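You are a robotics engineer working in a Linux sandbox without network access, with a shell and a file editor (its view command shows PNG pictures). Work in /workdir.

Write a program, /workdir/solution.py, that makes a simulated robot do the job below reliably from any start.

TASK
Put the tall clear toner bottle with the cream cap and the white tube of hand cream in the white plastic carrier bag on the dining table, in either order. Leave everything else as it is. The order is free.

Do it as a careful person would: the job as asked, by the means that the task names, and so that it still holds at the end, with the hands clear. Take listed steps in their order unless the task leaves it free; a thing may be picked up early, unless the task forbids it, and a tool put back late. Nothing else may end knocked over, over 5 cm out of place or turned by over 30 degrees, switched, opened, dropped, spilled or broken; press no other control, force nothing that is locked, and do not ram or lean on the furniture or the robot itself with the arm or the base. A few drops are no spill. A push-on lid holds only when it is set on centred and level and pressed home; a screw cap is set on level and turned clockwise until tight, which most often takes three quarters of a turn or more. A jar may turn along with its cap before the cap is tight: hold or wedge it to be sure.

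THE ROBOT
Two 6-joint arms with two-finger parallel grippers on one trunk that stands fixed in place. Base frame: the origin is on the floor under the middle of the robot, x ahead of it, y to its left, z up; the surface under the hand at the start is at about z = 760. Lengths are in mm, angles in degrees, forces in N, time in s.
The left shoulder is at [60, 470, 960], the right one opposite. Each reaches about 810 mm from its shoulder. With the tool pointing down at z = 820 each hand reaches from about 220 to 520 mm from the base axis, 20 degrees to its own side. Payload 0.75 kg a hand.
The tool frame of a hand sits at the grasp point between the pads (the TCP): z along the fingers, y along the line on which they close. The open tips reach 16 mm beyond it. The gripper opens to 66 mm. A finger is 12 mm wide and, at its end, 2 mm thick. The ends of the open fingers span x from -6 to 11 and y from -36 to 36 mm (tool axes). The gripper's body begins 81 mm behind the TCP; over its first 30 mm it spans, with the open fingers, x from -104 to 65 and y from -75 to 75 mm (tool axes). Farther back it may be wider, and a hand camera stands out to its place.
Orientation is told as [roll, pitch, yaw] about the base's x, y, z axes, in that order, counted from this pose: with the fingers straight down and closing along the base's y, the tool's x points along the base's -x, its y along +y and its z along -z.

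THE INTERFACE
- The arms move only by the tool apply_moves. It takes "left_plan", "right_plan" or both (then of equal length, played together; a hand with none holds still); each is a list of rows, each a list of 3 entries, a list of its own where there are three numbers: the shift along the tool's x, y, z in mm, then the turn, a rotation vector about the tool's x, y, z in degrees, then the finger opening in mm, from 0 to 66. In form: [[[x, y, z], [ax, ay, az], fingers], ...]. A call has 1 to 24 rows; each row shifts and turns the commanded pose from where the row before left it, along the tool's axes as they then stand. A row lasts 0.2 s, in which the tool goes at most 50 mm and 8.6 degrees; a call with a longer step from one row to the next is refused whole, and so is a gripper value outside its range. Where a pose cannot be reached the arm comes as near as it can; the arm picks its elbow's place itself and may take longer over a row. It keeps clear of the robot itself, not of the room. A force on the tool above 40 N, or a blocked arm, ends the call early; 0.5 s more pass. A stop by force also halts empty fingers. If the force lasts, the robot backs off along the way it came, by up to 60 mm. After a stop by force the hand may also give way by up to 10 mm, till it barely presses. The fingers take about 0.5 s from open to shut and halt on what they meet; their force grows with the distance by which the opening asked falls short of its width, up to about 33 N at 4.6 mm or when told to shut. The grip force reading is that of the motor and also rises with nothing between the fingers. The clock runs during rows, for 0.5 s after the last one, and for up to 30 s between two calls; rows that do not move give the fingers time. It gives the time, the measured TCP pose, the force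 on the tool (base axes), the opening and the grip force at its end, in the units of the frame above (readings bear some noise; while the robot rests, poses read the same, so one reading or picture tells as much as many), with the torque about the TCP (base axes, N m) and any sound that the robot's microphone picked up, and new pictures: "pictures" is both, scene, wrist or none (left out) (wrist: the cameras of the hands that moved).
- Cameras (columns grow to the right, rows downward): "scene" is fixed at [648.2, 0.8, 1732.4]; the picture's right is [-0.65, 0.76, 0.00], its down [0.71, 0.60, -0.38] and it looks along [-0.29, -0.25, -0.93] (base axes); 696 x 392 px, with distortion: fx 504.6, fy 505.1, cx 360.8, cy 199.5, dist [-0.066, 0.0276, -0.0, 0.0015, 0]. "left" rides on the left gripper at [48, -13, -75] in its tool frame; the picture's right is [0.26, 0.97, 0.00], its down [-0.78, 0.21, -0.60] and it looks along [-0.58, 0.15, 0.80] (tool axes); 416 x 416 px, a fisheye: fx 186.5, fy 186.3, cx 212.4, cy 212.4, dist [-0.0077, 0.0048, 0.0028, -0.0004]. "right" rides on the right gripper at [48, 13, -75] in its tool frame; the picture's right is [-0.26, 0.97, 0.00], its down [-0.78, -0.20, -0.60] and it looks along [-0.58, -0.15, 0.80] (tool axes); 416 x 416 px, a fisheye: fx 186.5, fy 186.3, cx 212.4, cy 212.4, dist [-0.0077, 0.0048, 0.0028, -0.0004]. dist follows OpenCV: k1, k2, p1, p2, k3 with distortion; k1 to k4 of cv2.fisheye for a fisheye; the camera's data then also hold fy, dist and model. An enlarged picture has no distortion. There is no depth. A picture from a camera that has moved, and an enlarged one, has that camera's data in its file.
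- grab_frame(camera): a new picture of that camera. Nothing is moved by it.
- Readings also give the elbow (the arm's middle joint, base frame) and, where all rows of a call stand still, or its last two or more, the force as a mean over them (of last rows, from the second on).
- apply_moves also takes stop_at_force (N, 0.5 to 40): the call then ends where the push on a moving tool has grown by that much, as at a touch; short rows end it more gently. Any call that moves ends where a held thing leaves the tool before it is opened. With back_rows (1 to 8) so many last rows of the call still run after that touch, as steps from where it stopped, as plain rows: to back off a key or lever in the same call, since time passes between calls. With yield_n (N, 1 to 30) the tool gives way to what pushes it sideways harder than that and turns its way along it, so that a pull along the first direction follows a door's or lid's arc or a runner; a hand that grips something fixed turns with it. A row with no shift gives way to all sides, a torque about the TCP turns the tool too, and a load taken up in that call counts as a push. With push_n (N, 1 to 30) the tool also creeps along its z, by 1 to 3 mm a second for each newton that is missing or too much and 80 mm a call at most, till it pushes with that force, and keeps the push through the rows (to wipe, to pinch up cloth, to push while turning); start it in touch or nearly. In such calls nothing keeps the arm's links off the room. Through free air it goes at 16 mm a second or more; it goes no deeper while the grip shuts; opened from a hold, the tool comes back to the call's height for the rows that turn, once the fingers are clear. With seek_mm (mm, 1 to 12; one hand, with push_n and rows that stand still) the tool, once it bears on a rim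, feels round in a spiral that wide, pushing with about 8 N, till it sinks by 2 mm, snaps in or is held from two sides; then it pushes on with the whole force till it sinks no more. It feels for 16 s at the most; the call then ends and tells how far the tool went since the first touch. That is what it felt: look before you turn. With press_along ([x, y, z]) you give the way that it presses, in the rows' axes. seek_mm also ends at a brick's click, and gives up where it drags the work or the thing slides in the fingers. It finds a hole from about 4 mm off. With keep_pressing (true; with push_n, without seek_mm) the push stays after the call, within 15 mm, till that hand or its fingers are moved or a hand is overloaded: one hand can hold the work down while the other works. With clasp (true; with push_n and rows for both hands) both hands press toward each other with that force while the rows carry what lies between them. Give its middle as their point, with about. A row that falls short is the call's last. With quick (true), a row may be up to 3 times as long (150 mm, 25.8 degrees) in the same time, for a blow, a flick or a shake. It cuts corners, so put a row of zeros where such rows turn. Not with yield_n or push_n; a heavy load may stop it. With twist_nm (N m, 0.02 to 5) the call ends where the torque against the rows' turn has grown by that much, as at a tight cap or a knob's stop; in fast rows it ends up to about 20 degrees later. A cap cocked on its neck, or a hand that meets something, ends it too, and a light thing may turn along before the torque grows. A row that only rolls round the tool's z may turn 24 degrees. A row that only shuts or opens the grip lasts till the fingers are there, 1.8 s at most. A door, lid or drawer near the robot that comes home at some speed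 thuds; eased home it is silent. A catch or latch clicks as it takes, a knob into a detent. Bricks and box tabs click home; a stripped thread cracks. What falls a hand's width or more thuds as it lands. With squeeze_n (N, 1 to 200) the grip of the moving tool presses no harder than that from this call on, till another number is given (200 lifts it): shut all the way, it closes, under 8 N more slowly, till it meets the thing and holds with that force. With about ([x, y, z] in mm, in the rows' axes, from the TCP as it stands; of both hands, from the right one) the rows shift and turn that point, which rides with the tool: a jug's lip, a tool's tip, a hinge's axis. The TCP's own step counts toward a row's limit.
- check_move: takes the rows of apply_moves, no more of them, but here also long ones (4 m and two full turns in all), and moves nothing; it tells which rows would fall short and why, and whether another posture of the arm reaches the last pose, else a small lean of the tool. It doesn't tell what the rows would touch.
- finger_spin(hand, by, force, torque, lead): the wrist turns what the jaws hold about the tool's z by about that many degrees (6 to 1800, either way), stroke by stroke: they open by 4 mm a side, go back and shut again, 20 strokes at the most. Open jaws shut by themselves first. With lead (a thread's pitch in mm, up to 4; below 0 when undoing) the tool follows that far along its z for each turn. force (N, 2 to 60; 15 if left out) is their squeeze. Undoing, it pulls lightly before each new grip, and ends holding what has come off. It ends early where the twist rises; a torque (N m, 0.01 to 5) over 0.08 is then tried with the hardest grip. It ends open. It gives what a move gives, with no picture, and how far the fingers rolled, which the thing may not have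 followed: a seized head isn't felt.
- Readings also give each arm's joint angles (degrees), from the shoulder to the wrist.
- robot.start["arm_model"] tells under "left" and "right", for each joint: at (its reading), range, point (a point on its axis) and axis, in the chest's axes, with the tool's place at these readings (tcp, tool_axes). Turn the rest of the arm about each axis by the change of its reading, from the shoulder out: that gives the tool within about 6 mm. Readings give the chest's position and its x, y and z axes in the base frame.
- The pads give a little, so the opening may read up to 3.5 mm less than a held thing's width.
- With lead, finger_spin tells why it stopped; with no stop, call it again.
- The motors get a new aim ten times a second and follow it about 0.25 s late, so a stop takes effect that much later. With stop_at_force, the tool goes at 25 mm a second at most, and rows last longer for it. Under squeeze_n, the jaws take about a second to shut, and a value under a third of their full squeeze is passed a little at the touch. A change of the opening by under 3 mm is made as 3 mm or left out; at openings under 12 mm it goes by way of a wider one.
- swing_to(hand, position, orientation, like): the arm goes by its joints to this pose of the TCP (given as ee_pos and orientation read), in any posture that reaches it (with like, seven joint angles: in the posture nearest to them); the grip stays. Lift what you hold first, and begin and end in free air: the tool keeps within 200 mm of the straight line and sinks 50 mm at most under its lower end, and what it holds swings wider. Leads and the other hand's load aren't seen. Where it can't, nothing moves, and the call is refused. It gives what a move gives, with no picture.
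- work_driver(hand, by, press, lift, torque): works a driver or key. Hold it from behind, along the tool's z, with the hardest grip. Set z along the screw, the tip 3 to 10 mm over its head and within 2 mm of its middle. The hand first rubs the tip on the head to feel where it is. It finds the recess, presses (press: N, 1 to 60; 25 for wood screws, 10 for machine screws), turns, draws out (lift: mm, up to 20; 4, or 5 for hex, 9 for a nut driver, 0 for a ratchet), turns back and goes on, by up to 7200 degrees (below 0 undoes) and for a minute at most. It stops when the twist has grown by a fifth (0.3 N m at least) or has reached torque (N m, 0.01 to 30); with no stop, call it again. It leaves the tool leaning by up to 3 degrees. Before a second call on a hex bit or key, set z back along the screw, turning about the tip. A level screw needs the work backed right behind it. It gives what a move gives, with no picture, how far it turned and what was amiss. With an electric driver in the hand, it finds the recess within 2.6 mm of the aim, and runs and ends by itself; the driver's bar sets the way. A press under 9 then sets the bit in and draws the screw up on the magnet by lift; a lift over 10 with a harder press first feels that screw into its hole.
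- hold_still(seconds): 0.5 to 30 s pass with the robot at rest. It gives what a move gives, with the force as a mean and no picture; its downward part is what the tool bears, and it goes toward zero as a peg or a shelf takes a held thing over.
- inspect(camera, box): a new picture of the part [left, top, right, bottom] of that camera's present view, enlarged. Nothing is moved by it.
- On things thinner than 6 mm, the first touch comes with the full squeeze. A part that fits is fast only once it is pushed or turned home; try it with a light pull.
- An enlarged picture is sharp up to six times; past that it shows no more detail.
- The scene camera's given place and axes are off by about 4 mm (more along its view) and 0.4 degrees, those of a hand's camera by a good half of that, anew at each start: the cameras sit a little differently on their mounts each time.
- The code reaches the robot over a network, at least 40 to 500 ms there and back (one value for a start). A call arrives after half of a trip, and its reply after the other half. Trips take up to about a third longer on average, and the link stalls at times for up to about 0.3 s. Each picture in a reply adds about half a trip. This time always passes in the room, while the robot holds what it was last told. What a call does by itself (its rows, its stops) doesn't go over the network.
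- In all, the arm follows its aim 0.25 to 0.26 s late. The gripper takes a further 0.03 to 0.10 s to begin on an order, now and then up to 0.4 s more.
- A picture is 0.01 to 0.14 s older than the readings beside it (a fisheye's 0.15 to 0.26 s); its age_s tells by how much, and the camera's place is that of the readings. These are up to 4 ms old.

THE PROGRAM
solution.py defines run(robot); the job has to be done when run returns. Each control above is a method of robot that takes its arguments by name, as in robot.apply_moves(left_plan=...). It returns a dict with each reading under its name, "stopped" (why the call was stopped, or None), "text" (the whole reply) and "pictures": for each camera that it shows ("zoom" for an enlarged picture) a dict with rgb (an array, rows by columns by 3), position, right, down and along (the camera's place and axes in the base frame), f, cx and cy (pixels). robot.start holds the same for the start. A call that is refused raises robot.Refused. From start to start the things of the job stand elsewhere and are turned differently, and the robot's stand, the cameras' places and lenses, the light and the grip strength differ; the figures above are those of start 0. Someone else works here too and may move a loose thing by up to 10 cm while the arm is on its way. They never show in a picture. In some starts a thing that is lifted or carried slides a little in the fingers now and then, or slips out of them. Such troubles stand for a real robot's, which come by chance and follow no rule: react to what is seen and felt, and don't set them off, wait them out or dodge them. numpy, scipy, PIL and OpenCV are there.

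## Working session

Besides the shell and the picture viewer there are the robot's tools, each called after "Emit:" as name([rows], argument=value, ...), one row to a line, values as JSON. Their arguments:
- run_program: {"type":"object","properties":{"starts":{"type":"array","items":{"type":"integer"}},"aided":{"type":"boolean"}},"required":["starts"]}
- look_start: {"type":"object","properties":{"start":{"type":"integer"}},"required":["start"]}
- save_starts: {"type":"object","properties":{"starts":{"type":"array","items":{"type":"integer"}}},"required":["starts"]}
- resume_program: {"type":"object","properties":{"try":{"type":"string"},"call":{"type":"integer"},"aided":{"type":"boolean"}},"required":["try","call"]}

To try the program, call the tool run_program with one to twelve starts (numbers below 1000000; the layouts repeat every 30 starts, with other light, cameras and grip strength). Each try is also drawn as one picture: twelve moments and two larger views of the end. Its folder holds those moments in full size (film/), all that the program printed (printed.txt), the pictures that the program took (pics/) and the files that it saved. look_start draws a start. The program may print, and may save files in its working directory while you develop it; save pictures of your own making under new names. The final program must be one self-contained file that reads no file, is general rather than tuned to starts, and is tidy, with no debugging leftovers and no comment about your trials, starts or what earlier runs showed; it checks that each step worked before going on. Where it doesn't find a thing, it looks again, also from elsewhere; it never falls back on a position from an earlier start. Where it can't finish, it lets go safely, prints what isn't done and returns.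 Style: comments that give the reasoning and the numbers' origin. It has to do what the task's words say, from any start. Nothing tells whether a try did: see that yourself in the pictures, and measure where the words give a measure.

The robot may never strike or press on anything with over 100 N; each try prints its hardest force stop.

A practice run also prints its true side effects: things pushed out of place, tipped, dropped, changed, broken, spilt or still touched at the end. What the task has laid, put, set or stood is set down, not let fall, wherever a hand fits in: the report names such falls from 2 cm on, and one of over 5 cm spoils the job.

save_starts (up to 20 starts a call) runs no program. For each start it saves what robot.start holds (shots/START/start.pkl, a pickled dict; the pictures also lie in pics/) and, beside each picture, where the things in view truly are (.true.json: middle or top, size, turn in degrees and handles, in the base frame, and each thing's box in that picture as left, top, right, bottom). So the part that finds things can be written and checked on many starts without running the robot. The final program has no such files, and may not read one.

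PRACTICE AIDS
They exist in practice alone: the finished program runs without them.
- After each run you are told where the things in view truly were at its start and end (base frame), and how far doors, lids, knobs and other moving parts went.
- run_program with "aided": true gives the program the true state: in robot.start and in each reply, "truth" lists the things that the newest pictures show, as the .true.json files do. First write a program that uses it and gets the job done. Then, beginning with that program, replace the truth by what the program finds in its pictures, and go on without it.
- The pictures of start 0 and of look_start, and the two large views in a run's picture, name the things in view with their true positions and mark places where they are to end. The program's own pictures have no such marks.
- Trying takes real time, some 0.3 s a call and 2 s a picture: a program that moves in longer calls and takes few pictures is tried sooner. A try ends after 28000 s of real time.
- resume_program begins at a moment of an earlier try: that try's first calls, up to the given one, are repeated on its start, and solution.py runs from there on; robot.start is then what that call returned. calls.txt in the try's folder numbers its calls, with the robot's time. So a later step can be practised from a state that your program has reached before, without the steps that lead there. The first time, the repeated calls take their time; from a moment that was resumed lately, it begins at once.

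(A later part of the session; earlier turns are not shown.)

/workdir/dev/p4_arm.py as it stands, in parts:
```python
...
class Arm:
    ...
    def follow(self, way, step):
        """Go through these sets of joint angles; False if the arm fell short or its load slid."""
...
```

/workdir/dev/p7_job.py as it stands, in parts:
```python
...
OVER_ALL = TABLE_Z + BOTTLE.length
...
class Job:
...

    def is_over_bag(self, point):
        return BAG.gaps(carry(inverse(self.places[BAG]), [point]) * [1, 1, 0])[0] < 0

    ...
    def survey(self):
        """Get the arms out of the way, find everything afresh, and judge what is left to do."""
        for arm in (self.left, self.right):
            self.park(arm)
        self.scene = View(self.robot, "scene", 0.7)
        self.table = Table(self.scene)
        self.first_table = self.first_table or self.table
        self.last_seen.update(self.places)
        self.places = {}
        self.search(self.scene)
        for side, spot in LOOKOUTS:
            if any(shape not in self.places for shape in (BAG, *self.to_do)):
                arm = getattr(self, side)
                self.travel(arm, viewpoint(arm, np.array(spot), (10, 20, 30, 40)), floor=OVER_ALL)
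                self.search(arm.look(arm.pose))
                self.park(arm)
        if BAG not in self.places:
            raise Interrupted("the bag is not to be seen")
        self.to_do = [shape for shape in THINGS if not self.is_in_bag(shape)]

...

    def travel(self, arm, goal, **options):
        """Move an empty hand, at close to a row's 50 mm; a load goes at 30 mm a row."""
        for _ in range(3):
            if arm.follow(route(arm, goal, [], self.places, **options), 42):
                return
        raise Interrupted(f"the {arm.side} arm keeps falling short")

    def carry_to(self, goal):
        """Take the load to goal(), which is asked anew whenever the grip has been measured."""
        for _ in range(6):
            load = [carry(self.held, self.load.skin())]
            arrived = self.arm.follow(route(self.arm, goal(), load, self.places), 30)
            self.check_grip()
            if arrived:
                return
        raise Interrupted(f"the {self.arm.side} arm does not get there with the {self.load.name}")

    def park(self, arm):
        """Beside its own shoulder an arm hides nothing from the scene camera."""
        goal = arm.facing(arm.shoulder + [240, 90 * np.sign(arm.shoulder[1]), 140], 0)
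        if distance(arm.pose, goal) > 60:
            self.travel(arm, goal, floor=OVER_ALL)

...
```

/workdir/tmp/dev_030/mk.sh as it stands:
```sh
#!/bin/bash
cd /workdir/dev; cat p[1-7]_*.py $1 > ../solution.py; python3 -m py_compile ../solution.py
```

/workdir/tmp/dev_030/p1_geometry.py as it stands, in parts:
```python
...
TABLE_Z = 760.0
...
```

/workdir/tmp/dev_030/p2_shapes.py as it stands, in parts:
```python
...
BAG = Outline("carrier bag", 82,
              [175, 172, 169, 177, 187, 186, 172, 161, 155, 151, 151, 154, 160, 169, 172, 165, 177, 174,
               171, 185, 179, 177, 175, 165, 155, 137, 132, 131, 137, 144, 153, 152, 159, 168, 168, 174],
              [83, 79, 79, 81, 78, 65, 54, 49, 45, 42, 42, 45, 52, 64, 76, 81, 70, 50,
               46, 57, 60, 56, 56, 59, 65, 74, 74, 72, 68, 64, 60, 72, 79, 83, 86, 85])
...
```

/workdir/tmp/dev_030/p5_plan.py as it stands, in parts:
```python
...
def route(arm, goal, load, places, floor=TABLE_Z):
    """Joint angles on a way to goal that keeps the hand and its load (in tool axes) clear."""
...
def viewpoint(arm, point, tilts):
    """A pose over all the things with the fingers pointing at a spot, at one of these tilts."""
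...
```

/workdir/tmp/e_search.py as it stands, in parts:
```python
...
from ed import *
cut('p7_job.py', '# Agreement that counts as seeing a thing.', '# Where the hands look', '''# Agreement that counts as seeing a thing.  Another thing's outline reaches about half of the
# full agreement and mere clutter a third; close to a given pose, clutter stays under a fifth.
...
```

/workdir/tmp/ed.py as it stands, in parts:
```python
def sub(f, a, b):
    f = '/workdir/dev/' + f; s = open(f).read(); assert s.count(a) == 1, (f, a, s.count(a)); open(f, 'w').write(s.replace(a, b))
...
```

```bash
cd /workdir; cat dev/p4_arm.py dev/p5_plan.py dev/p6_bag.py; cat dev/x_log.py; cat tmp/ed.py tmp/ends.py tmp/lg.sh
```

```text
# ----------------------------------------------------------------------------------- arms

# Link lengths and joint ranges as robot.start["arm_model"] gives them with all joints at zero.
UPPER_ARM, FOREARM, WRIST_TO_TCP = np.array([59.5, 0, 300]), 300.0, 199.8
JOINT_LOW = np.array([-175, -104, 2, -175, -105, -175])
JOINT_HIGH = np.array([175, 70, 178, 175, 126, 175])
# The wrist reaches 606 mm from the shoulder.  Toward that the elbow's friction reads as ever
# more force on the tool, and would end a move at 40 N.
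WRIST_REACH = 578.0
FINGERS_DOWN = turn(Y, 180)
FULL_OPENING = 66.0


class Interrupted(Exception):
    """A step did not work out; the situation has to be looked at afresh."""


def linkage(q):
    """The tool's pose from the shoulder for these joint angles."""
    elbow = turn(Z, q[0]) @ turn(Y, q[1]) @ shift(UPPER_ARM) @ turn(Y, q[2])
    wrist = elbow @ shift(0, 0, FOREARM) @ turn(Z, q[3]) @ turn(Y, q[4])
    return wrist @ turn(Z, q[5]) @ shift(0, 0, WRIST_TO_TCP)


class Arm:
    """One arm: its kinematics, and moves that make up for its misread and soft joints.

    Poses are those of the scene camera's world; "read" ones are as the robot itself counts.
    """

    def __init__(self, robot, side):
        self.robot, self.side, self.reply = robot, side, robot.start
        model = robot.start["arm_model"][side]
        self.read_shoulder = np.add(model["point"][1], robot.start["chest position"])
        # The left arm counts its three rolling joints the other way round.
        roll = np.sign(model["axis"][0][2])
        self.signs = np.array([roll, 1, 1, roll, 1, roll])
        self.shoulder, self.offsets, self.sightings = self.read_shoulder, np.zeros(6), []
        self.opening = FULL_OPENING
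        # Rows continue from the commanded pose, which no reading gives, so it is tracked here.
        self.aim = self.read_pose

    def reading(self, name):
        return self.reply[f"{self.side}_{name}"]

    @property
    def read_pose(self):
        pose = shift(self.reading("ee_pos"))
        pose[:3, :3] = Rotation.from_euler("xyz", self.reading("orientation"), degrees=True).as_matrix()
        return pose @ FINGERS_DOWN

    @property
    def joints(self):
        # Seven angles are read, but the third belongs to no joint of these arms.
        return np.delete(self.reading("joint angles"), 2) * self.signs + self.offsets

    @property
    def pose(self):
        return self.forward(self.joints)

    @property
    def width(self):
        return self.reading("gripper_width")

    def forward(self, q):
        return shift(self.shoulder) @ linkage(q)

    def read_at(self, q):
        return shift(self.read_shoulder) @ linkage(q - self.offsets)

    def solve(self, pose, reach=WRIST_REACH):
        """Joint angles for a tool pose with the forearm rolled the least, or None."""
        wrist = pose[:3, 3] - WRIST_TO_TCP * pose[:3, 2] - self.shoulder
        span, upper = np.linalg.norm(wrist), np.linalg.norm(UPPER_ARM)
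        # Nearer than 150 mm the hand would fold against the arm's own foot.
        if span > reach or np.hypot(wrist[0], wrist[1]) < 150:
            return None
        slope = np.degrees(np.arccos(wrist[2] / span))
        at_shoulder = np.degrees(np.arccos((upper**2 + span**2 - FOREARM**2) / (2 * upper * span)))
        at_wrist = np.degrees(np.arccos((FOREARM**2 + span**2 - upper**2) / (2 * FOREARM * span)))
        lean = slope - at_shoulder - heading(UPPER_ARM[[2, 0]])
        hand = (turn(Z, heading(wrist)) @ turn(Y, slope + at_wrist))[:3, :3].T @ pose[:3, :3]
        roll = (heading(hand[:, 2]) + 90) % 180 - 90
        hand = turn(Z, -roll)[:3, :3] @ hand
        pitch = heading(hand[[2, 0], 2])
        q = np.array([heading(wrist), lean, slope + at_wrist - lean, roll, pitch,
                      heading(hand[1, [1, 0]])])
        # 6 degrees from each joint's end leave room for corrections.
        return q if np.all((q > JOINT_LOW + 6) & (q < JOINT_HIGH - 6)) else None

    def facing(self, point, tilt):
        """The tool at point, tilted from straight down away from the shoulder."""
        away = heading(point - self.shoulder)
        return shift(point) @ turn(Z, away) @ turn(Y, -tilt) @ FINGERS_DOWN

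    def as_read(self, pose):
        """What the readings are when the tool is at this pose."""
        q = self.solve(pose, reach=605)
        q = self.joints if q is None else q
        return self.read_at(q) @ inverse(self.forward(q)) @ pose

    def look(self, tool_pose):
        """A picture from the hand's camera, placed as if the tool were at this pose."""
        return View(self.robot, self.side, 1.8, tool_pose @ inverse(self.read_pose))

    def calibrate(self, shape, seen, known):
        """Learn the joints' offsets from where the hand saw a thing and where it is known to be.

        A few degrees of forearm roll put a level hand up to 50 mm aside.  A shift of the
        shoulder takes up the scene camera's own error of 4 mm and 0.4 degrees.
        """
        self.sightings.append((self.joints - self.offsets, shape, inverse(self.pose) @ seen, known))
        # Pointing down in mid-reach, the tips read true to some millimetres.
        down = self.solve(self.facing(self.shoulder + [450, 0, -100], 0))

        def misfit(guess):
            offsets, moved = guess[:6], guess[6:]
            # Each term is in units of its likely size; the rolling joints are read the worst.
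            terms = [offsets / [2, 0.7, 0.7, 4, 1.5, 1.5], moved / [7, 7, 2],
                     (linkage(down + offsets) - linkage(down))[:3, 3] / 4]
            for q, thing, in_tool, place in self.sightings:
                pose = shift(self.read_shoulder + moved) @ linkage(q + offsets) @ in_tool
                error = in_tool[:3, :3] @ pose[:3, :3].T @ (middle(thing, pose) - middle(thing, place))
                # A picture gives bearings far better than distances and turns.
                terms += [error / [3, 3, 10],
                          turn_between(place, pose) / [3, 3, np.inf if thing.is_round else 4]]
            return np.concatenate(terms)

        best = least_squares(misfit, np.zeros(9), loss="soft_l1", f_scale=2).x
        self.offsets, self.shoulder = best[:6], self.read_shoulder + best[6:]

    def send(self, aims, **options):
        """Command the tool through these read poses, a row each; False if a row fell short."""
        rows = [[(inverse(a) @ b)[:3, 3].tolist(), turn_between(a, b).tolist(), self.opening]
                for a, b in zip([self.aim] + aims, aims)]
        try:
            self.reply = self.robot.apply_moves(**{self.side + "_plan": rows}, **options)
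        except self.robot.Refused as refusal:
            raise Interrupted(f"the {self.side} arm was refused a move: {refusal}") from refusal
        self.aim = aims[-1]
        if self.reply["stopped"]:
            self.aim = self.read_pose
            raise Interrupted(f"the {self.side} arm {self.reply['stopped']}")
        # Sag and friction leave the hand up to 40 mm and 4 degrees behind; far more means it is lost.
        now = self.read_pose
        astray = distance(self.aim, now) > 60 or np.linalg.norm(turn_between(self.aim, now)) > 10
        if astray or "out of reach" in self.reply["text"]:
            self.hold_here()
            return False
        return True

    def hold_here(self):
        """Command the pose that the arm has, since a row that fell short leaves its aim unknown."""
        self.aim = self.read_pose
        with suppress(self.robot.Refused):
            self.reply = self.robot.swing_to(hand=self.side, position=self.reading("ee_pos"),
                                             orientation=self.reading("orientation"),
                                             like=self.reading("joint angles"))

    def follow(self, way, step):
        """Go through these sets of joint angles; False if the arm fell short or its load slid."""
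        aims, width = [], self.width
        for q in way:
            aims += line(aims[-1] if aims else self.aim, self.read_at(q), step)
            # A call that begins with a straight wrist tends to fall short, so none ends there.
            if len(aims) > 20 or (len(aims) > 10 and abs(q[4]) > 16) or q is way[-1]:
                whole = all(self.send(aims[i:i + 24]) for i in range(0, len(aims), 24))
                # Both things taper upward, so the fingers close in as one slides down.
                if not whole or width - self.width > 1.5:
                    return False
                aims = []
        return True

    def reach(self, pose, step=15, tolerance=3.0, tries=4):
        """Go straight to a pose, then aim beyond it by what the soft joints fall short."""
        goal = self.as_read(pose)
        for _ in range(tries):
            now = self.read_pose
            if distance(now, goal) < tolerance and np.linalg.norm(turn_between(now, goal)) < 3:
                break
            aim = self.aim.copy()
            aim[:3, :3] = goal[:3, :3] @ now[:3, :3].T @ aim[:3, :3]
            aim[:3, 3] += goal[:3, 3] - now[:3, 3]
            # Sag and friction account for up to 40 mm; more would only press on something.
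            aim = blend(goal, aim, min(1.0, 40 / max(distance(goal, aim), 1e-6)))
            while (np.linalg.norm(carry(aim, -WRIST_TO_TCP * Z) - self.read_shoulder) > 600
                   and distance(goal, aim) > 1):
                aim = blend(goal, aim, 0.7)
            self.send(line(self.aim, aim, step))
        if distance(self.read_pose, goal) > tolerance + 20:
            raise Interrupted(f"the {self.side} hand does not get where it is sent")

    def touch_down(self, height):
        """Go down in short steps, by about height, till the hand stays behind its command."""
        # Till the hand is seen to follow, friction alone may hold it back by 20 mm.
        free_lag = 20
        for _ in range(int(max(height, 0) / 5) + 14):
            before = self.read_pose[2, 3]
            self.send([raised(self.aim, -5)])
            lag = self.read_pose[2, 3] - self.aim[2, 3]
            if before - self.read_pose[2, 3] > 4:
                free_lag = lag
            # The arm gives about 0.7 N a millimetre, so this is a press of 4 to 8 N.
            elif lag > free_lag + 6:
                return

    def set_fingers(self, opening, **options):
        """Open or shut the fingers; three still rows give them the half second that they take."""
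        self.opening = opening
        self.send([self.aim] * 3, **options)


# ------------------------------------------------------------------------------- planning

def box_points(x_range, y_range, z_range, spacing=25):
    axes = [np.linspace(a, b, int((b - a) / spacing) + 2) for a, b in (x_range, y_range, z_range)]
    return np.stack(np.meshgrid(*axes), -1).reshape(-1, 3)


# The open hand in tool axes, from the gripper's given sizes: tips, finger frames (two boxes),
# camera, body (two boxes) and wrist.
HAND = np.vstack([box_points((-6, 11), (-36, 36), (-5, 16)),
                  box_points((-12, 18), (-55, 55), (-40, -25)),
                  box_points((-20, 25), (-75, 75), (-70, -55)),
                  box_points((35, 62), (-26, 26), (-81, -63)),
                  box_points((-45, 65), (-75, 75), (-130, -81)),
                  box_points((-104, -45), (-35, 35), (-160, -81)),
                  box_points((-40, 40), (-40, 40), (-240, -150), 40)])
# The robot's own base plate ends at x = 180 and lies 127 mm under the shoulders.
PLATE_EDGE, PLATE_Z = 180.0, 833.0
# From this far back along the fingers, their tips are 50 mm clear of either thing.
BACK_OFF = 90.0
# Gripped at less than this angle to its axis, a thing would bring the hand down on the bag.
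LAYING_ANGLE = 60


def clearance(points, places):
    """Least distance of the points from the base plate and from the things at their places."""
    gaps = [shape.gaps(carry(inverse(pose), points)).min() for shape, pose in places.items()]
    return min(gaps + [np.maximum(points[:, 0] - PLATE_EDGE, points[:, 2] - PLATE_Z).min()])


def posture_cost(arm, poses):
    """How awkward these poses in a row are for the arm; infinite where it can't follow them.

    The unit, here and in all other costs, is what 60 degrees of forearm roll are worth.
    """
    joints = [arm.solve(pose) for pose in poses]
    if any(q is None for q in joints):
        return np.inf
    joints = np.array(joints)
    bend, roll, pitch = joints[:, 2], np.abs(joints[:, 3]), joints[:, 4] * np.sign(joints[0, 4])
    # With the wrist almost straight, any turn out of the arm's plane spins the forearm.
    if pitch.min() < 8 or np.any((pitch < 20) & (roll > 10)) or np.abs(np.diff(joints, axis=0)).max() > 60:
        return np.inf
    return roll.max() / 60 + max(0, 22 - pitch.min()) / 20 + max(0, 65 - bend.min()) / 30


def handling_cost(arm, tool, others):
    """The cost of coming to a tool pose along the fingers and leaving it upward, or back."""
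    way = [backed(tool, BACK_OFF), backed(tool, BACK_OFF / 2), tool, raised(tool, 40)]
    cost = posture_cost(arm, way)
    if cost == np.inf or carry(tool, HAND)[:, 2].min() < TABLE_Z:
        return np.inf
    gap = min(clearance(carry(stage, HAND), others) for stage in way)
    # The calibrated hand is good to about 8 mm; 35 mm also cover its lag while it moves.
    return cost + max(0, 35 - gap) / 12 if gap > 8 else np.inf


def proper_grips(shape, pose, least_angle=0):
    """The grips by which a thing can be stood up, or with LAYING_ANGLE, be laid in the bag."""
    angle, height = shape.grips[0]
    # A lying thing can also be taken from about straight above, which needs the least room;
    # 6 mm higher up, so that the hand's body clears the table if it has to be stood up again.
    from_above = [] if is_standing(pose) else [(angle + 12, height + 6)]
    return [grip for grip in from_above + shape.grips if grip[0] >= least_angle]


def best_grip(arm, shape, pose, others, grips, failed=()):
    """The cost and the tool's pose in the thing's axes for the best of these grips that is clear."""
    best = np.inf, None
    for angle, height in grips:
        spot = carry(pose, [0, 0, height])
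        if is_standing(pose):
            base, sides = frame(spot, Z, spot - arm.shoulder), range(-120, 121, 15)
        else:
            base, sides = frame(spot, pose[:3, 2], -Z), range(-40, 41, 10)
        for side in sides:
            tool = base @ turn(Z, side) @ turn(Y, -angle) @ FINGERS_DOWN @ shift(0, 0, 3)
            # On a lying thing the tips have to stay over the table.
            short = max(0, TABLE_Z + 3 - carry(tool, HAND)[:, 2].min())
            if short > 12:
                continue
            tool = raised(tool, short)
            cost = handling_cost(arm, tool, others) + abs(shape.grips[0][0] - angle) / 45
            cost += 0 if is_standing(pose) else abs(side) / 30
            # Taken by its flat faces, a tube is a wedge that works its way out of the fingers.
            cost += 0 if shape.is_round else 0.6 * (tool[:3, 1] @ pose[:3, 1])**2
            # Where a try has failed, another way in is better.
            cost += sum(distance(backed(tool, BACK_OFF), backed(other, BACK_OFF)) < 30 for other in failed)
            if cost < best[0]:
                best = cost, inverse(pose) @ tool
    return best


def laying_cost(arm, shape, pose, others):
    """The cost of gripping a thing at this pose so that it can be laid in the bag."""
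    return best_grip(arm, shape, pose, others, proper_grips(shape, pose, LAYING_ANGLE))[0]


def tool_for(held, foot, axis, fingers):
    """The tool pose that puts a held thing's foot and axis so, the fingers as near as can be."""
    return frame(foot, axis, fingers) @ inverse(frame(held[:3, 3], held[:3, 2], Z))


def best_stand(arm, held, spot, others):
    """The cost and the tool pose for standing a held thing on a spot."""
    tools = [tool_for(held, spot, Z, carry(turn(Z, side), spot - arm.shoulder))
             for side in range(-60, 61, 15)]
    return min(((handling_cost(arm, tool, others), tool) for tool in tools), key=first)


def route(arm, goal, load, places, floor=TABLE_Z):
    """Joint angles on a way to goal that keeps the hand and its load (in tool axes) clear."""
    def lifted(pose, by):
        # Higher up the arm reaches less far, so the pose is drawn toward the shoulder.
        inward = unit((arm.shoulder - pose[:3, 3]) * [1, 1, 0])
        for pull in range(0, 150, 15):
            q = arm.solve(shift(pull * inward) @ raised(pose, by), reach=565)
            if q is not None:
                return q
        return None

    points = np.vstack([HAND, *load])
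    start, end = arm.pose, arm.solve(goal, reach=595)
    best = np.inf, None
    for rise_start, rise_end in sorted(product((0, 60, 120, 180, 240), repeat=2), key=sum):
        effort = (rise_start + rise_end) / 50
        stops = [arm.joints] + [lifted(pose, rise) for pose, rise in
                                ((start, rise_start), (goal, rise_end)) if rise] + [end]
        if best[0] <= effort or any(q is None for q in stops):
            continue
        # Moving the joints evenly keeps every pose on the way within reach.
        way = [q for a, b in zip(stops, stops[1:])
               for q in np.linspace(a, b, int(np.abs(b - a).max() / 4) + 2)[1:]]
        too_near = too_low = 0
        for pose in map(arm.forward, way):
            placed = carry(pose, points)
            offsets = [(pose - other)[:3, 3] for other in (start, goal)]
            # The ends of the way may be tight and low; elsewhere 55 mm cover the arm's sag.
            margin = min(55, *(np.linalg.norm(offset) / 3 for offset in offsets))
            aside = min(np.linalg.norm(offset[:2]) for offset in offsets)
            too_near = max(too_near, margin - clearance(placed, places))
            too_low = max(too_low, min(floor + 55 - placed[:, 2].min(), aside))
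        # A knock is far worse than a detour: each mm too near counts as rising 150 mm more.
        best = min(best, (effort + 3 * too_near + too_low, way), key=first)
    if best[1] is None:
        raise Interrupted(f"the {arm.side} arm has no way to its next pose")
    return best[1]


def viewpoint(arm, point, tilts):
    """A pose over all the things with the fingers pointing at a spot, at one of these tilts."""
    for tilt, away in product(tilts, (280, 320, 360, 420, 500)):
        pose = backed(arm.facing(point, tilt), away)
        # 65 mm over the tallest thing cover the tips' length and the uncalibrated arm's errors.
        if pose[2, 3] > TABLE_Z + BOTTLE.length + 65 and arm.solve(pose, reach=560) is not None:
            return pose
    raise Interrupted(f"the {arm.side} arm has nowhere to look from")


# -------------------------------------------------------------------------------- the bag

# The mouth's extent in the bag's axes, measured like its outline.
MOUTH_X, MOUTH_Y = (-120, 15), 62
# A lane: a point in the mouth and the heading in which the foot is slid in.  Both run across the
# mouth, about square to the right arm, and leave the things side by side.
LANES = {BOTTLE: ((-42, 0), 100), TUBE: ((-76, 0), 100)}
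# Stations on a lane: how far along it the foot is, how high, and the thing's slant.  The foot
# comes down from well over the film, and goes under the far rim without touching the floor,
# which it would drag along.  When the top end has passed the near rim, the thing is laid flat.
STATIONS = {BOTTLE: [(15, 150, 40), (25, 44, 40), (70, 38, 30), (108, 34, 22), (130, 31, 14), (130, 27, 1)],
            TUBE: [(15, 140, 35), (25, 46, 35), (55, 42, 25), (82, 38, 14), (85, 23, 1)]}


def laying_poses(arm, shape, held, bag):
    """Tool poses that slide a thing, held at that pose in tool axes, into the bag."""
    # Swung by over 45 degrees from square to the fingers, it would take the hand into the table.
    if not -0.7 < held[2, 2] < 0.2:
        raise Interrupted(f"the {shape.name} has swung round in the fingers")
    point, way = LANES[shape]
    lane = bag @ shift(point, 0) @ turn(Z, way)
    ahead, side = lane[:3, 0], lane[:3, 1] * np.sign(lane[:3, 1] @ (lane[:3, 3] - arm.shoulder))
    # The hand stays as upright as its reach allows, so that the fingers keep off the rim.
    for lean in np.radians(range(0, 46, 3)):
        poses = [tool_for(held, carry(lane, [along, 0, height]),
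                          Z * np.sin(np.radians(slant)) - ahead * np.cos(np.radians(slant)),
                          side * np.sin(lean) - Z * np.cos(lean))
                 for along, height, slant in STATIONS[shape]]
        # A thing that sits deep in the fingers would have their tips go into the table.
        tips = np.array([[0, -25, 16], [0, 25, 16]])
        poses = [raised(pose, max(0, TABLE_Z - carry(pose, tips)[:, 2].min())) for pose in poses]
        if posture_cost(arm, poses) < np.inf:
            return poses
    raise Interrupted(f"the {shape.name} can't be laid in the bag as it is held")


# ===== development harness (not part of the final program) =====
import pickle, sys, time, traceback
np.set_printoptions(precision=1, suppress=True, linewidth=200)
LOG = {'fits': [], 'calls': []}; STATE = {'T': {}, 't': 0}
OUT = open('log.txt', 'w'); _print = print
def say(*a): _print(*a, file=OUT, flush=True)
def print(*a): _print(*a); say('SAYS', *a)
def tpose(sh):
    T = STATE['T']
    if sh is BAG: return shift(T['plastic carrier bag']['centre'][:2], 760) if 'plastic carrier bag' in T else None
    if sh.name not in T: return None
    t = T[sh.name]
    if sh.name == BOTTLE.name and 'toner bottle cap' in T:
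        a = unit(np.array(T['toner bottle cap']['centre']) - t['centre']); return frame(np.array(t['centre']) - 99 * a, a, X if abs(a[0]) < .9 else Y)
    return shift(np.array(t['centre']) - sh.length / 2 * Z) @ turn(Z, t['yaw'])
def I(v): return '[' + ' '.join(str(int(round(x))) for x in v) + ']'
def brief():
    T = STATE['T']; out = ''
    for n in ('toner bottle', 'hand cream tube', 'plastic carrier bag'):
        if n in T:
            s = f" {n[:3]}{I(T[n]['centre'])}" + (f"t{T[n]['tilt']}" if 'tilt' in T[n] else '')
            if STATE.get(n) != s: out += s
            STATE[n] = s
    return out
def stack(): return [f.name for f in traceback.extract_stack()[:-2] if f.name in dir(Job)]
class Spy:
    def __init__(s, robot): s.r = robot; s.start = robot.start; s.Refused = robot.Refused; s.n = 0
    def __getattr__(s, name):
        def call(**kw):
            if 'hook' in STATE: STATE['hook'](s.r, name, kw, stack())
            r = getattr(s.r, name)(**kw); s.n += 1
            STATE['T'].update({t['name']: t for t in r.get('truth', [])}); STATE['t'] = r.get('t', STATE['t'])
            who = stack()
            if name in ('apply_moves', 'swing_to'):
                h = kw.get('hand') or ('left' if 'left_plan' in kw else 'right'); a = getattr(STATE['job'], h); old = a.reply; a.reply = r
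                odd = [l[:200] for l in r['text'].splitlines() if not l.startswith(('left_', 'right_', 'chest', 't:', 'right joints', 'left joints', 'stops so'))]
                say(f"#{s.n} t{r['t']:.0f} {'/'.join(w[:8] for w in who[-2:])} {h[0]}{len(kw[h + '_plan']) if name == 'apply_moves' else 'S'} w{a.width} {I(a.pose[:3, 3])} d{I((a.aim - a.read_pose)[:3, 3])} F{np.linalg.norm(r[h + '_wrist_force']):.0f}{brief()}", *odd)
                LOG['calls'].append((s.n, who, h, a.joints - a.offsets, a.pose, a.width, dict(STATE['T']), r[h + '_wrist_force'])); a.reply = old
            return r
        return call
_fit = fit
def fit(picture, shape, guess, spread, **kw):
    score, pose = _fit(picture, shape, guess, spread, **kw)
    who = stack(); job = STATE['job']
    P = tpose(shape); msg = ''
    if who[-1] == 'check_grip':
        a = pose[:3, 2]; s0 = -pose[:3, 3] @ a
        msg = f"s {s0:.0f} off {I(pose[:3, 3] + s0 * a)} ang {np.degrees(np.arctan2(-a[2], -a[0])):.0f}"
        if P is not None: msg += f" err {I(middle(shape, job.arm.pose @ pose) - middle(shape, P))}"
    elif P is not None: msg = f"err {I(middle(shape, pose) - middle(shape, P))}"
    say(f"     fit {'/'.join(w[:8] for w in who[-2:])} {shape.name[:3]} {score:.2f} moved {I(middle(shape, pose) - middle(shape, guess))} {msg}" + (f" at {I(middle(shape, pose)[:2])} {'up' if is_standing(pose) else 'ly'} col {picture.colour_merit(shape, pose):.2f}" if 'search' in who and shape is not BAG else ''))
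    d = dict(picture.data); d['position'] = picture.eye; d['right'], d['down'], d['along'] = picture.axes
    LOG['fits'].append((who, shape.name, d, guess, spread, kw, score, pose, dict(STATE['T']), job.arm and job.arm.pose, job.arm and job.arm.width))
    return score, pose
def wrapm(cls, name, before=None, after=None):
    f = getattr(cls, name)
    def g(self, *a, **k):
        if before: before(self, *a)
        r = f(self, *a, **k)
        if after: after(self, *a)
        return r
    setattr(cls, name, g)
wrapm(Arm, 'calibrate', after=lambda self, *a: say('     cal', self.side, self.offsets, self.shoulder - self.read_shoulder))
wrapm(Job, '__init__', before=lambda self, robot: STATE.update(job=self))
_hold = Arm.hold_here
def _hold_here(self):
    say('HOLD', 'reach' if 'out of reach' in self.reply['text'] else 'ASTRAY', '%.0f mm %.0f deg' % (distance(self.aim, self.read_pose), np.linalg.norm(turn_between(self.aim, self.read_pose))))
    _hold(self)
Arm.hold_here = _hold_here
def _sent(self, *a): LOG.setdefault('lags', []).append((stack()[-2:], distance(self.aim, self.read_pose), np.linalg.norm(turn_between(self.aim, self.read_pose))))
wrapm(Arm, 'send', after=_sent)
def _pick(self, arm, shape, grip):
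    tool = self.places[shape] @ grip
    say('PICK', arm.side, shape.name, I(self.places[shape][:3, 3]), 'standing' if is_standing(self.places[shape]) else 'LYING', 'angle %.0f' % np.degrees(np.arccos(-grip[2, 2])), 'h %.0f' % grip[2, 3], 'across %.0f' % np.degrees(np.arccos(abs(grip[0, 1]))), 'q', I(arm.solve(tool)), 'cost %.2f' % handling_cost(arm, tool, self.places_but(shape)))
wrapm(Job, 'pick', before=_pick)
def _bagshot(self):
    say('SURVEY', [(s.name[:3], I(carry(inverse(self.places[BAG]), middle(s, p)))) for s, p in self.places.items() if s is not BAG], 'bag', I(self.places[BAG][:3, 3]), 'yaw %.0f' % heading(self.places[BAG][:3, 0]), 'todo', [s.name[:3] for s in self.to_do])
    if len(self.to_do) < 2 or len(self.places) < 3:
        p = self.scene.enlarged(BAG, self.places[BAG], 10); LOG.setdefault('bags', []).append((p.data, self.scene.data, dict(self.places)[BAG], dict(STATE['T']), [s.name for s in self.to_do]))
wrapm(Job, 'survey', after=_bagshot)
_run = run
def run(robot):
    try: _run(Spy(robot))
    finally: pickle.dump(LOG, open('log.pkl', 'wb'))
def sub(f, a, b):
    f = '/workdir/dev/' + f; s = open(f).read(); assert s.count(a) == 1, (f, a, s.count(a)); open(f, 'w').write(s.replace(a, b))
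def cut(f, a, b, new):
    f = '/workdir/dev/' + f; s = open(f).read(); i = s.index(a); j = s.index(b, i) if b else len(s); open(f, 'w').write(s[:i] + new + s[j:])
import sys,glob,json,numpy as np
from PIL import Image,ImageDraw
runs=sorted(sum([glob.glob(f'/workdir/runs/{p}_start*') for p in sys.argv[1:]],[]))
W=320; out=Image.new('RGB',(W*4,W*((len(runs)+3)//4)))
for i,r in enumerate(runs):
    z=sorted(glob.glob(r+'/pics/*zoom*.png'),key=lambda f:int(f.split('/')[-1].split('_')[0]))
    # the last enlarged picture that shows the whole bag
    f=None
    for c in z[::-1]:
        j=json.load(open(c[:-4]+'.json')); f=c; break
    im=Image.open(f).convert('RGB'); im.thumbnail((W,W)); out.paste(im,(W*(i%4),W*(i//4))); ImageDraw.Draw(out).text((W*(i%4)+4,W*(i//4)+4),r[-3:],fill=(255,255,0))
out.save('/workdir/tmp/ends.png')
#!/bin/bash
# compact view of a log: best check_grip fit only, no bag/find fits
python3 - "$@" <<'P'
import sys,re
L=open(f'/workdir/runs/{sys.argv[1]}/log.txt').read().splitlines()
a=int(sys.argv[2]) if len(sys.argv)>2 else 0; b=int(sys.argv[3]) if len(sys.argv)>3 else 1e9
n=0; grp=[]
for l in L:
    m=re.match(r'#(\d+)',l)
    if m: n=int(m[1])
    if 'check_gr' in l and 'fit' in l: grp.append(l); continue
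    if grp and a<=n<=b+1: print(max(grp,key=lambda l:float(l.split()[3])))
    grp=[]
    if 'find_bag' in l and float(l.split()[3])<0.42: continue
    if a<=n<=b: print(l.replace('pick/pick','pick').replace('step/','')[:220])
P
```

```bash
cd /workdir; cp -r dev tmp/dev_036; cat > tmp/e_floor.py <<'E'
import sys; sys.path.insert(0,'/workdir/tmp')
from ed import *
f='p7_job.py'
sub(f,'''    def is_over_bag(self, point):''','''    def is_anything_lost(self):
        return any(shape not in self.places and shape is not self.load for shape in (BAG, *self.to_do))

    def is_over_bag(self, point):''')
sub(f,'''            if any(shape not in self.places for shape in (BAG, *self.to_do)):
                arm = getattr(self, side)
                self.travel(arm, viewpoint(arm, np.array(spot), (10, 20, 30, 40)), floor=OVER_ALL)
''','''            if self.is_anything_lost():
                arm = getattr(self, side)
                self.travel(arm, viewpoint(arm, np.array(spot), (10, 20, 30, 40)))
''')
sub(f,'''    def travel(self, arm, goal, **options):
        """Move an empty hand, at close to a row's 50 mm; a load goes at 30 mm a row."""
        for _ in range(3):
            if arm.follow(route(arm, goal, [], self.places, **options), 42):
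''','''    def way_to(self, arm, goal, load=(), high=False):
        return route(arm, goal, load, self.places, OVER_ALL if high or self.is_anything_lost() else TABLE_Z)

    def travel(self, arm, goal, high=False):
        """Move an empty hand, at close to a row's 50 mm; a load goes at 30 mm a row."""
        for _ in range(3):
            if arm.follow(self.way_to(arm, goal, high=high), 42):
''')
sub(f,'''route(self.arm, goal(), load, self.places), 30)''','''self.way_to(self.arm, goal(), load), 30)''')
sub(f,'''self.travel(arm, goal, floor=OVER_ALL)''','''self.travel(arm, goal, high=True)''')
sub('p5_plan.py','''def route(arm, goal, load, places, floor=TABLE_Z):
    """Joint angles on a way to goal that keeps the hand and its load (in tool axes) clear."""''','''def route(arm, goal, load, places, floor):
    """Joint angles on a way to goal that keeps the hand and its load (in tool axes) clear.

    Except straight above its ends, the way also keeps them over the height floor.
    """''')
E
python3 tmp/e_floor.py; bash dev/mk.sh x_log.py; awk 'length>110' dev/p*.py; cat dev/x_drop.py dev/x_drop2.py dev/x_blind.py
```

```text
# ===== injection: open the fingers during the first carry of a thing =====
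def _hook(r, name, kw, who):
    job = STATE['job']; done = STATE.setdefault('dropped', set())
    if name == 'apply_moves' and who and who[-1] == 'carry_to' and job.load not in done:
        done.add(job.load); key = job.arm.side + '_plan'
        # tip it over from a low height, so that it lies somewhere near
        a = job.arm; p = a.aim
        tip = shift(p[:3, 3]) @ turn(turn(Z, np.random.default_rng(int(abs(r.start['left_ee_pos'][0]) * 10) + len(done)).uniform(-60, 60))[:3, :3] @ p[:3, 2] * [1, 1, 0], 30 * np.sign(p[1, 3] - a.shoulder[1])) @ shift(-p[:3, 3]) @ p
        aims = line(p, tip, 30)
        rows = [[(inverse(x) @ y)[:3, 3].tolist(), turn_between(x, y).tolist(), 0] for x, y in zip([p] + aims, aims)]
        r.apply_moves(**{key: rows}); r.apply_moves(**{key: [[[0, 0, 0], [0, 0, 0], 66]] * 3})
        back = [[(inverse(y) @ x)[:3, 3].tolist(), turn_between(y, x).tolist(), 66] for x, y in list(zip([p] + aims, aims))[::-1]]
        r.apply_moves(**{key: back + [[[0, 0, 0], [0, 0, 0], 0]] * 3}); say('INJECTED drop', job.load.name)
STATE['hook'] = _hook

# ===== injection: open the fingers during the first carry of a thing =====
def _hook(r, name, kw, who):
    job = STATE['job']; done = STATE.setdefault('dropped', set())
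    if name == 'apply_moves' and who and who[-1] == 'carry_to' and job.load not in done:
        done.add(job.load); key = job.arm.side + '_plan'
        # tip it over from a low height, so that it lies somewhere near
        a = job.arm; p = a.aim
        d = turn(Z, np.random.default_rng(int(abs(r.start['left_ee_pos'][0]) * 10) + len(done)).uniform(-35, 35))[:3, :3] @ p[:3, 2] * [1, 1, 0]
        tip = shift(p[:3, 3] - 10 * Z) @ turn(np.cross(Z, d), 32) @ shift(-p[:3, 3]) @ p
        aims = line(p, tip, 30)
        rows = [[(inverse(x) @ y)[:3, 3].tolist(), turn_between(x, y).tolist(), 0] for x, y in zip([p] + aims, aims)]
        r.apply_moves(**{key: rows}); r.apply_moves(**{key: [[[0, 0, 0], [0, 0, 0], 66]] * 3})
        back = [[(inverse(y) @ x)[:3, 3].tolist(), turn_between(y, x).tolist(), 66] for x, y in list(zip([p] + aims, aims))[::-1]]
        r.apply_moves(**{key: back + [[[0, 0, 0], [0, 0, 0], 0]] * 3}); say('INJECTED drop', job.load.name)
STATE['hook'] = _hook

# ===== injection: the scene camera's search misses the things in the first survey =====
_guesses = Job.guesses
def _blind(self, shape, view):
    if view is self.scene and shape not in self.last_seen: return iter(())
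    return _guesses(self, shape, view)
Job.guesses = _blind
```

Emit:
run_program(starts=[700,701,702,703,704,705,706,707,708,709,710,711])

```text
start 700: the program ran to its end; ended at 168 s after 105 calls; force stops 0; side effects: none; picture: runs/037_start700/film.png
truly, at the start (base frame, mm): toner bottle middle [257.0, 5.0, 859.0], turned 69.0 degrees; plastic carrier bag middle [644.0, -297.0, 806.0]; hand cream tube middle [464.0, 71.0, 830.0], turned 121.0 degrees; toner bottle cap middle [257.0, 5.0, 953.0], turned 69.0 degrees
truly, at the end (base frame, mm): toner bottle middle [631.0, -253.0, 784.0], turned -164.0 degrees; plastic carrier bag middle [645.0, -283.0, 798.0]; hand cream tube middle [567.0, -274.0, 773.0], turned 16.0 degrees
truly, parts that move: wipe pack lid turns from 0 (shut) to 160 (open) degrees: -0 at the start, -0 to -0 on the way, -0 at the end
The toner bottle is in the bag.
The hand cream tube is in the bag.

start 701: the program ran to its end; ended at 424 s after 292 calls; force stops 0; side effects: none; picture: runs/037_start701/film.png
truly, at the start (base frame, mm): toner bottle middle [242.0, 140.0, 859.0], turned 87.0 degrees; plastic carrier bag middle [644.0, -248.0, 806.0]; hand cream tube middle [357.0, 240.0, 830.0], turned -37.0 degrees; toner bottle cap middle [242.0, 140.0, 953.0], turned 87.0 degrees
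truly, at the end (base frame, mm): toner bottle middle [617.0, -220.0, 784.0], turned -163.0 degrees; plastic carrier bag middle [629.0, -244.0, 799.0]; hand cream tube middle [548.0, -225.0, 785.0], turned -24.0 degrees
truly, parts that move: wipe pack lid turns from 0 (shut) to 160 (open) degrees: -0 at the start, -0 to -0 on the way, -0 at the end
Looking again, because the toner bottle has slipped in the fingers.
Looking again, because the toner bottle has slipped in the fingers.
Looking again, because the right arm stopped in row 5 (right hand): the held thing left the tool; the commanded pose is now the measured one.
The toner bottle is in the bag.
The hand cream tube is in the bag.

start 702: the program ran to its end; ended at 211 s after 136 calls; force stops 0; side effects: none; picture: runs/037_start702/film.png
truly, at the start (base frame, mm): toner bottle middle [383.0, 131.0, 859.0], turned -173.0 degrees; plastic carrier bag middle [644.0, -247.0, 806.0]; hand cream tube middle [515.0, 217.0, 830.0], turned 109.0 degrees; toner bottle cap middle [383.0, 131.0, 953.0], turned -173.0 degrees
truly, at the end (base frame, mm): toner bottle middle [619.0, -210.0, 784.0], turned 8.0 degrees; plastic carrier bag middle [640.0, -236.0, 795.0]; hand cream tube middle [551.0, -218.0, 773.0], turned 8.0 degrees
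truly, parts that move: wipe pack lid turns from 0 (shut) to 160 (open) degrees: -0 at the start, -0 to -0 on the way, -0 at the end
The toner bottle is in the bag.
The hand cream tube is in the bag.

start 703: the program ran to its end; ended at 194 s after 140 calls; force stops 0; side effects: none; picture: runs/037_start703/film.png
truly, at the start (base frame, mm): toner bottle middle [473.0, 78.0, 859.0], turned 99.0 degrees; plastic carrier bag middle [694.0, -247.0, 806.0]; hand cream tube middle [519.0, 199.0, 830.0], turned -147.0 degrees; toner bottle cap middle [473.0, 78.0, 953.0], turned 100.0 degrees
truly, at the end (base frame, mm): toner bottle middle [663.0, -221.0, 784.0], turned -169.0 degrees; plastic carrier bag middle [669.0, -249.0, 797.0]; hand cream tube middle [604.0, -241.0, 773.0], turned -1.0 degrees
truly, parts that move: wipe pack lid turns from 0 (shut) to 160 (open) degrees: -0 at the start, -0 to -0 on the way, -0 at the end
The toner bottle is in the bag.
The hand cream tube is in the bag.

start 704: the program ran to its end; ended at 161 s after 99 calls; force stops 0; side effects: none; picture: runs/037_start704/film.png
truly, at the start (base frame, mm): toner bottle middle [414.0, 25.0, 859.0], turned 16.0 degrees; plastic carrier bag middle [644.0, -247.0, 806.0]; hand cream tube middle [441.0, 116.0, 830.0], turned 11.0 degrees; toner bottle cap middle [414.0, 25.0, 953.0], turned 16.0 degrees
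truly, at the end (base frame, mm): toner bottle middle [622.0, -214.0, 784.0], turned -164.0 degrees; plastic carrier bag middle [637.0, -241.0, 793.0]; hand cream tube middle [567.0, -231.0, 774.0], turned -178.0 degrees
truly, parts that move: wipe pack lid turns from 0 (shut) to 160 (open) degrees: -0 at the start, -0 to -0 on the way, -0 at the end
The toner bottle is in the bag.
The hand cream tube is in the bag.

start 705: the program ran to its end; ended at 264 s after 203 calls; force stops 0; side effects: none; picture: runs/037_start705/film.png
truly, at the start (base frame, mm): toner bottle middle [257.0, 74.0, 859.0], turned -86.0 degrees; plastic carrier bag middle [644.0, -247.0, 806.0]; hand cream tube middle [332.0, 97.0, 830.0], turned -71.0 degrees; toner bottle cap middle [257.0, 74.0, 953.0], turned -86.0 degrees
truly, at the end (base frame, mm): toner bottle middle [615.0, -218.0, 783.0], turned -160.0 degrees; plastic carrier bag middle [629.0, -247.0, 798.0]; hand cream tube middle [574.0, -239.0, 779.0], turned 16.0 degrees
truly, parts that move: wipe pack lid turns from 0 (shut) to 160 (open) degrees: -0 at the start, -0 to -0 on the way, -0 at the end
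Looking again, because the toner bottle has slipped in the fingers.
Looking again, because the right arm stopped in row 3 (right hand): the held thing left the tool; the commanded pose is now the measured one.
The toner bottle is in the bag.
The hand cream tube is in the bag.

start 706: the program ran to its end; ended at 197 s after 138 calls; force stops 0; side effects: none; picture: runs/037_start706/film.png
truly, at the start (base frame, mm): toner bottle middle [396.0, 98.0, 859.0], turned -166.0 degrees; plastic carrier bag middle [644.0, -247.0, 806.0]; hand cream tube middle [544.0, 137.0, 830.0], turned -53.0 degrees; toner bottle cap middle [396.0, 98.0, 953.0], turned -166.0 degrees
truly, at the end (base frame, mm): toner bottle middle [625.0, -211.0, 783.0], turned 9.0 degrees; plastic carrier bag middle [631.0, -213.0, 793.0]; hand cream tube middle [553.0, -191.0, 773.0], turned -171.0 degrees
truly, parts that move: wipe pack lid turns from 0 (shut) to 160 (open) degrees: -0 at the start, -0 to -0 on the way, -0 at the end
The toner bottle is in the bag.
The hand cream tube is in the bag.

start 707: the program ran to its end; ended at 137 s after 94 calls; force stops 0; side effects: none; picture: runs/037_start707/film.png
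truly, at the start (base frame, mm): toner bottle middle [219.0, 11.0, 859.0], turned -85.0 degrees; plastic carrier bag middle [644.0, -297.0, 806.0]; hand cream tube middle [532.0, 81.0, 830.0], turned -93.0 degrees; toner bottle cap middle [219.0, 11.0, 953.0], turned -85.0 degrees
truly, at the end (base frame, mm): toner bottle middle [618.0, -264.0, 784.0], turned -169.0 degrees; plastic carrier bag middle [638.0, -293.0, 796.0]; hand cream tube middle [548.0, -279.0, 773.0], turned -166.0 degrees
truly, parts that move: wipe pack lid turns from 0 (shut) to 160 (open) degrees: -0 at the start, -0 to -0 on the way, -0 at the end
The toner bottle is in the bag.
The hand cream tube is in the bag.

start 708: the program ran to its end; ended at 217 s after 154 calls; force stops 0; side effects: none; picture: runs/037_start708/film.png
truly, at the start (base frame, mm): toner bottle middle [262.0, 100.0, 859.0], turned 168.0 degrees; plastic carrier bag middle [644.0, -198.0, 806.0]; hand cream tube middle [521.0, 278.0, 830.0], turned -112.0 degrees; toner bottle cap middle [262.0, 100.0, 953.0], turned 168.0 degrees
truly, at the end (base frame, mm): toner bottle middle [621.0, -149.0, 784.0], turned 6.0 degrees; plastic carrier bag middle [637.0, -178.0, 798.0]; hand cream tube middle [578.0, -154.0, 783.0], turned 10.0 degrees
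truly, parts that move: wipe pack lid turns from 0 (shut) to 160 (open) degrees: -0 at the start, -0 to -0 on the way, -0 at the end
The toner bottle is in the bag.
The hand cream tube is in the bag.

start 709: the program ran to its end; ended at 157 s after 97 calls; force stops 0; side effects: none; picture: runs/037_start709/film.png
truly, at the start (base frame, mm): toner bottle middle [341.0, -7.0, 859.0], turned 159.0 degrees; plastic carrier bag middle [644.0, -247.0, 806.0]; hand cream tube middle [545.0, 3.0, 830.0], turned -23.0 degrees; toner bottle cap middle [341.0, -7.0, 953.0], turned 159.0 degrees
truly, at the end (base frame, mm): toner bottle middle [615.0, -213.0, 783.0], turned 16.0 degrees; plastic carrier bag middle [637.0, -241.0, 793.0]; hand cream tube middle [555.0, -224.0, 774.0], turned 179.0 degrees
truly, parts that move: wipe pack lid turns from 0 (shut) to 160 (open) degrees: -0 at the start, -0 to -0 on the way, -0 at the end
The toner bottle is in the bag.
The hand cream tube is in the bag.

start 710: the program ran to its end; ended at 1977 s after 1697 calls; force stops 1, the hardest at 40 N; side effects: none; picture: runs/037_start710/film.png
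truly, at the start (base frame, mm): toner bottle middle [389.0, 298.0, 859.0], turned 148.0 degrees; plastic carrier bag middle [644.0, -198.0, 806.0]; hand cream tube middle [527.0, 289.0, 830.0], turned -144.0 degrees; toner bottle cap middle [389.0, 298.0, 953.0], turned 148.0 degrees
truly, at the end (base frame, mm): toner bottle middle [290.0, 520.0, 24.0], turned -60.0 degrees; plastic carrier bag middle [621.0, -196.0, 794.0]; hand cream tube middle [570.0, -192.0, 773.0], turned 3.0 degrees
Looking again, because the left arm stopped in row 1 (left hand): the force on the tool passed its limit at 40 N (the readings are from after the stop); the commanded pose is now the measured one.
Looking again, because the toner bottle is not to be seen.
Looking again, because the toner bottle is not to be seen.
Looking again, because the toner bottle is not to be seen.
Looking again, because the toner bottle is not to be seen.
Looking again, because the toner bottle is not to be seen.
Looking again, because the toner bottle is not to be seen.
Looking again, because the toner bottle is not to be seen.
Looking again, because the toner bottle is not to be seen.
Looking again, because the toner bottle is not to be seen.
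Looking again, because the toner bottle is not to be seen.
Looking again, because the toner bottle is not to be seen.
Looking again, because the toner bottle is not to be seen.
Looking again, because the toner bottle is not to be seen.
Looking again, because the toner bottle is not to be seen.
Looking again, because the toner bottle is not to be seen.
Looking again, because the toner bottle is not to be seen.
The toner bottle is NOT in the bag.
The hand cream tube is in the bag.

start 711: the program ran to its end; ended at 257 s after 144 calls; force stops 0; side effects: none; picture: runs/037_start711/film.png
truly, at the start (base frame, mm): toner bottle middle [356.0, 122.0, 859.0], turned -34.0 degrees; plastic carrier bag middle [644.0, -248.0, 806.0]; hand cream tube middle [345.0, 227.0, 830.0], turned -71.0 degrees; toner bottle cap middle [356.0, 122.0, 953.0], turned -34.0 degrees
truly, at the end (base frame, mm): toner bottle middle [621.0, -210.0, 783.0], turned -168.0 degrees; plastic carrier bag middle [644.0, -237.0, 797.0]; hand cream tube middle [573.0, -213.0, 778.0], turned -173.0 degrees
truly, parts that move: wipe pack lid turns from 0 (shut) to 160 (open) degrees: -0 at the start, -0 to -0 on the way, -0 at the end
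The toner bottle is in the bag.
The hand cream tube is in the bag.
```

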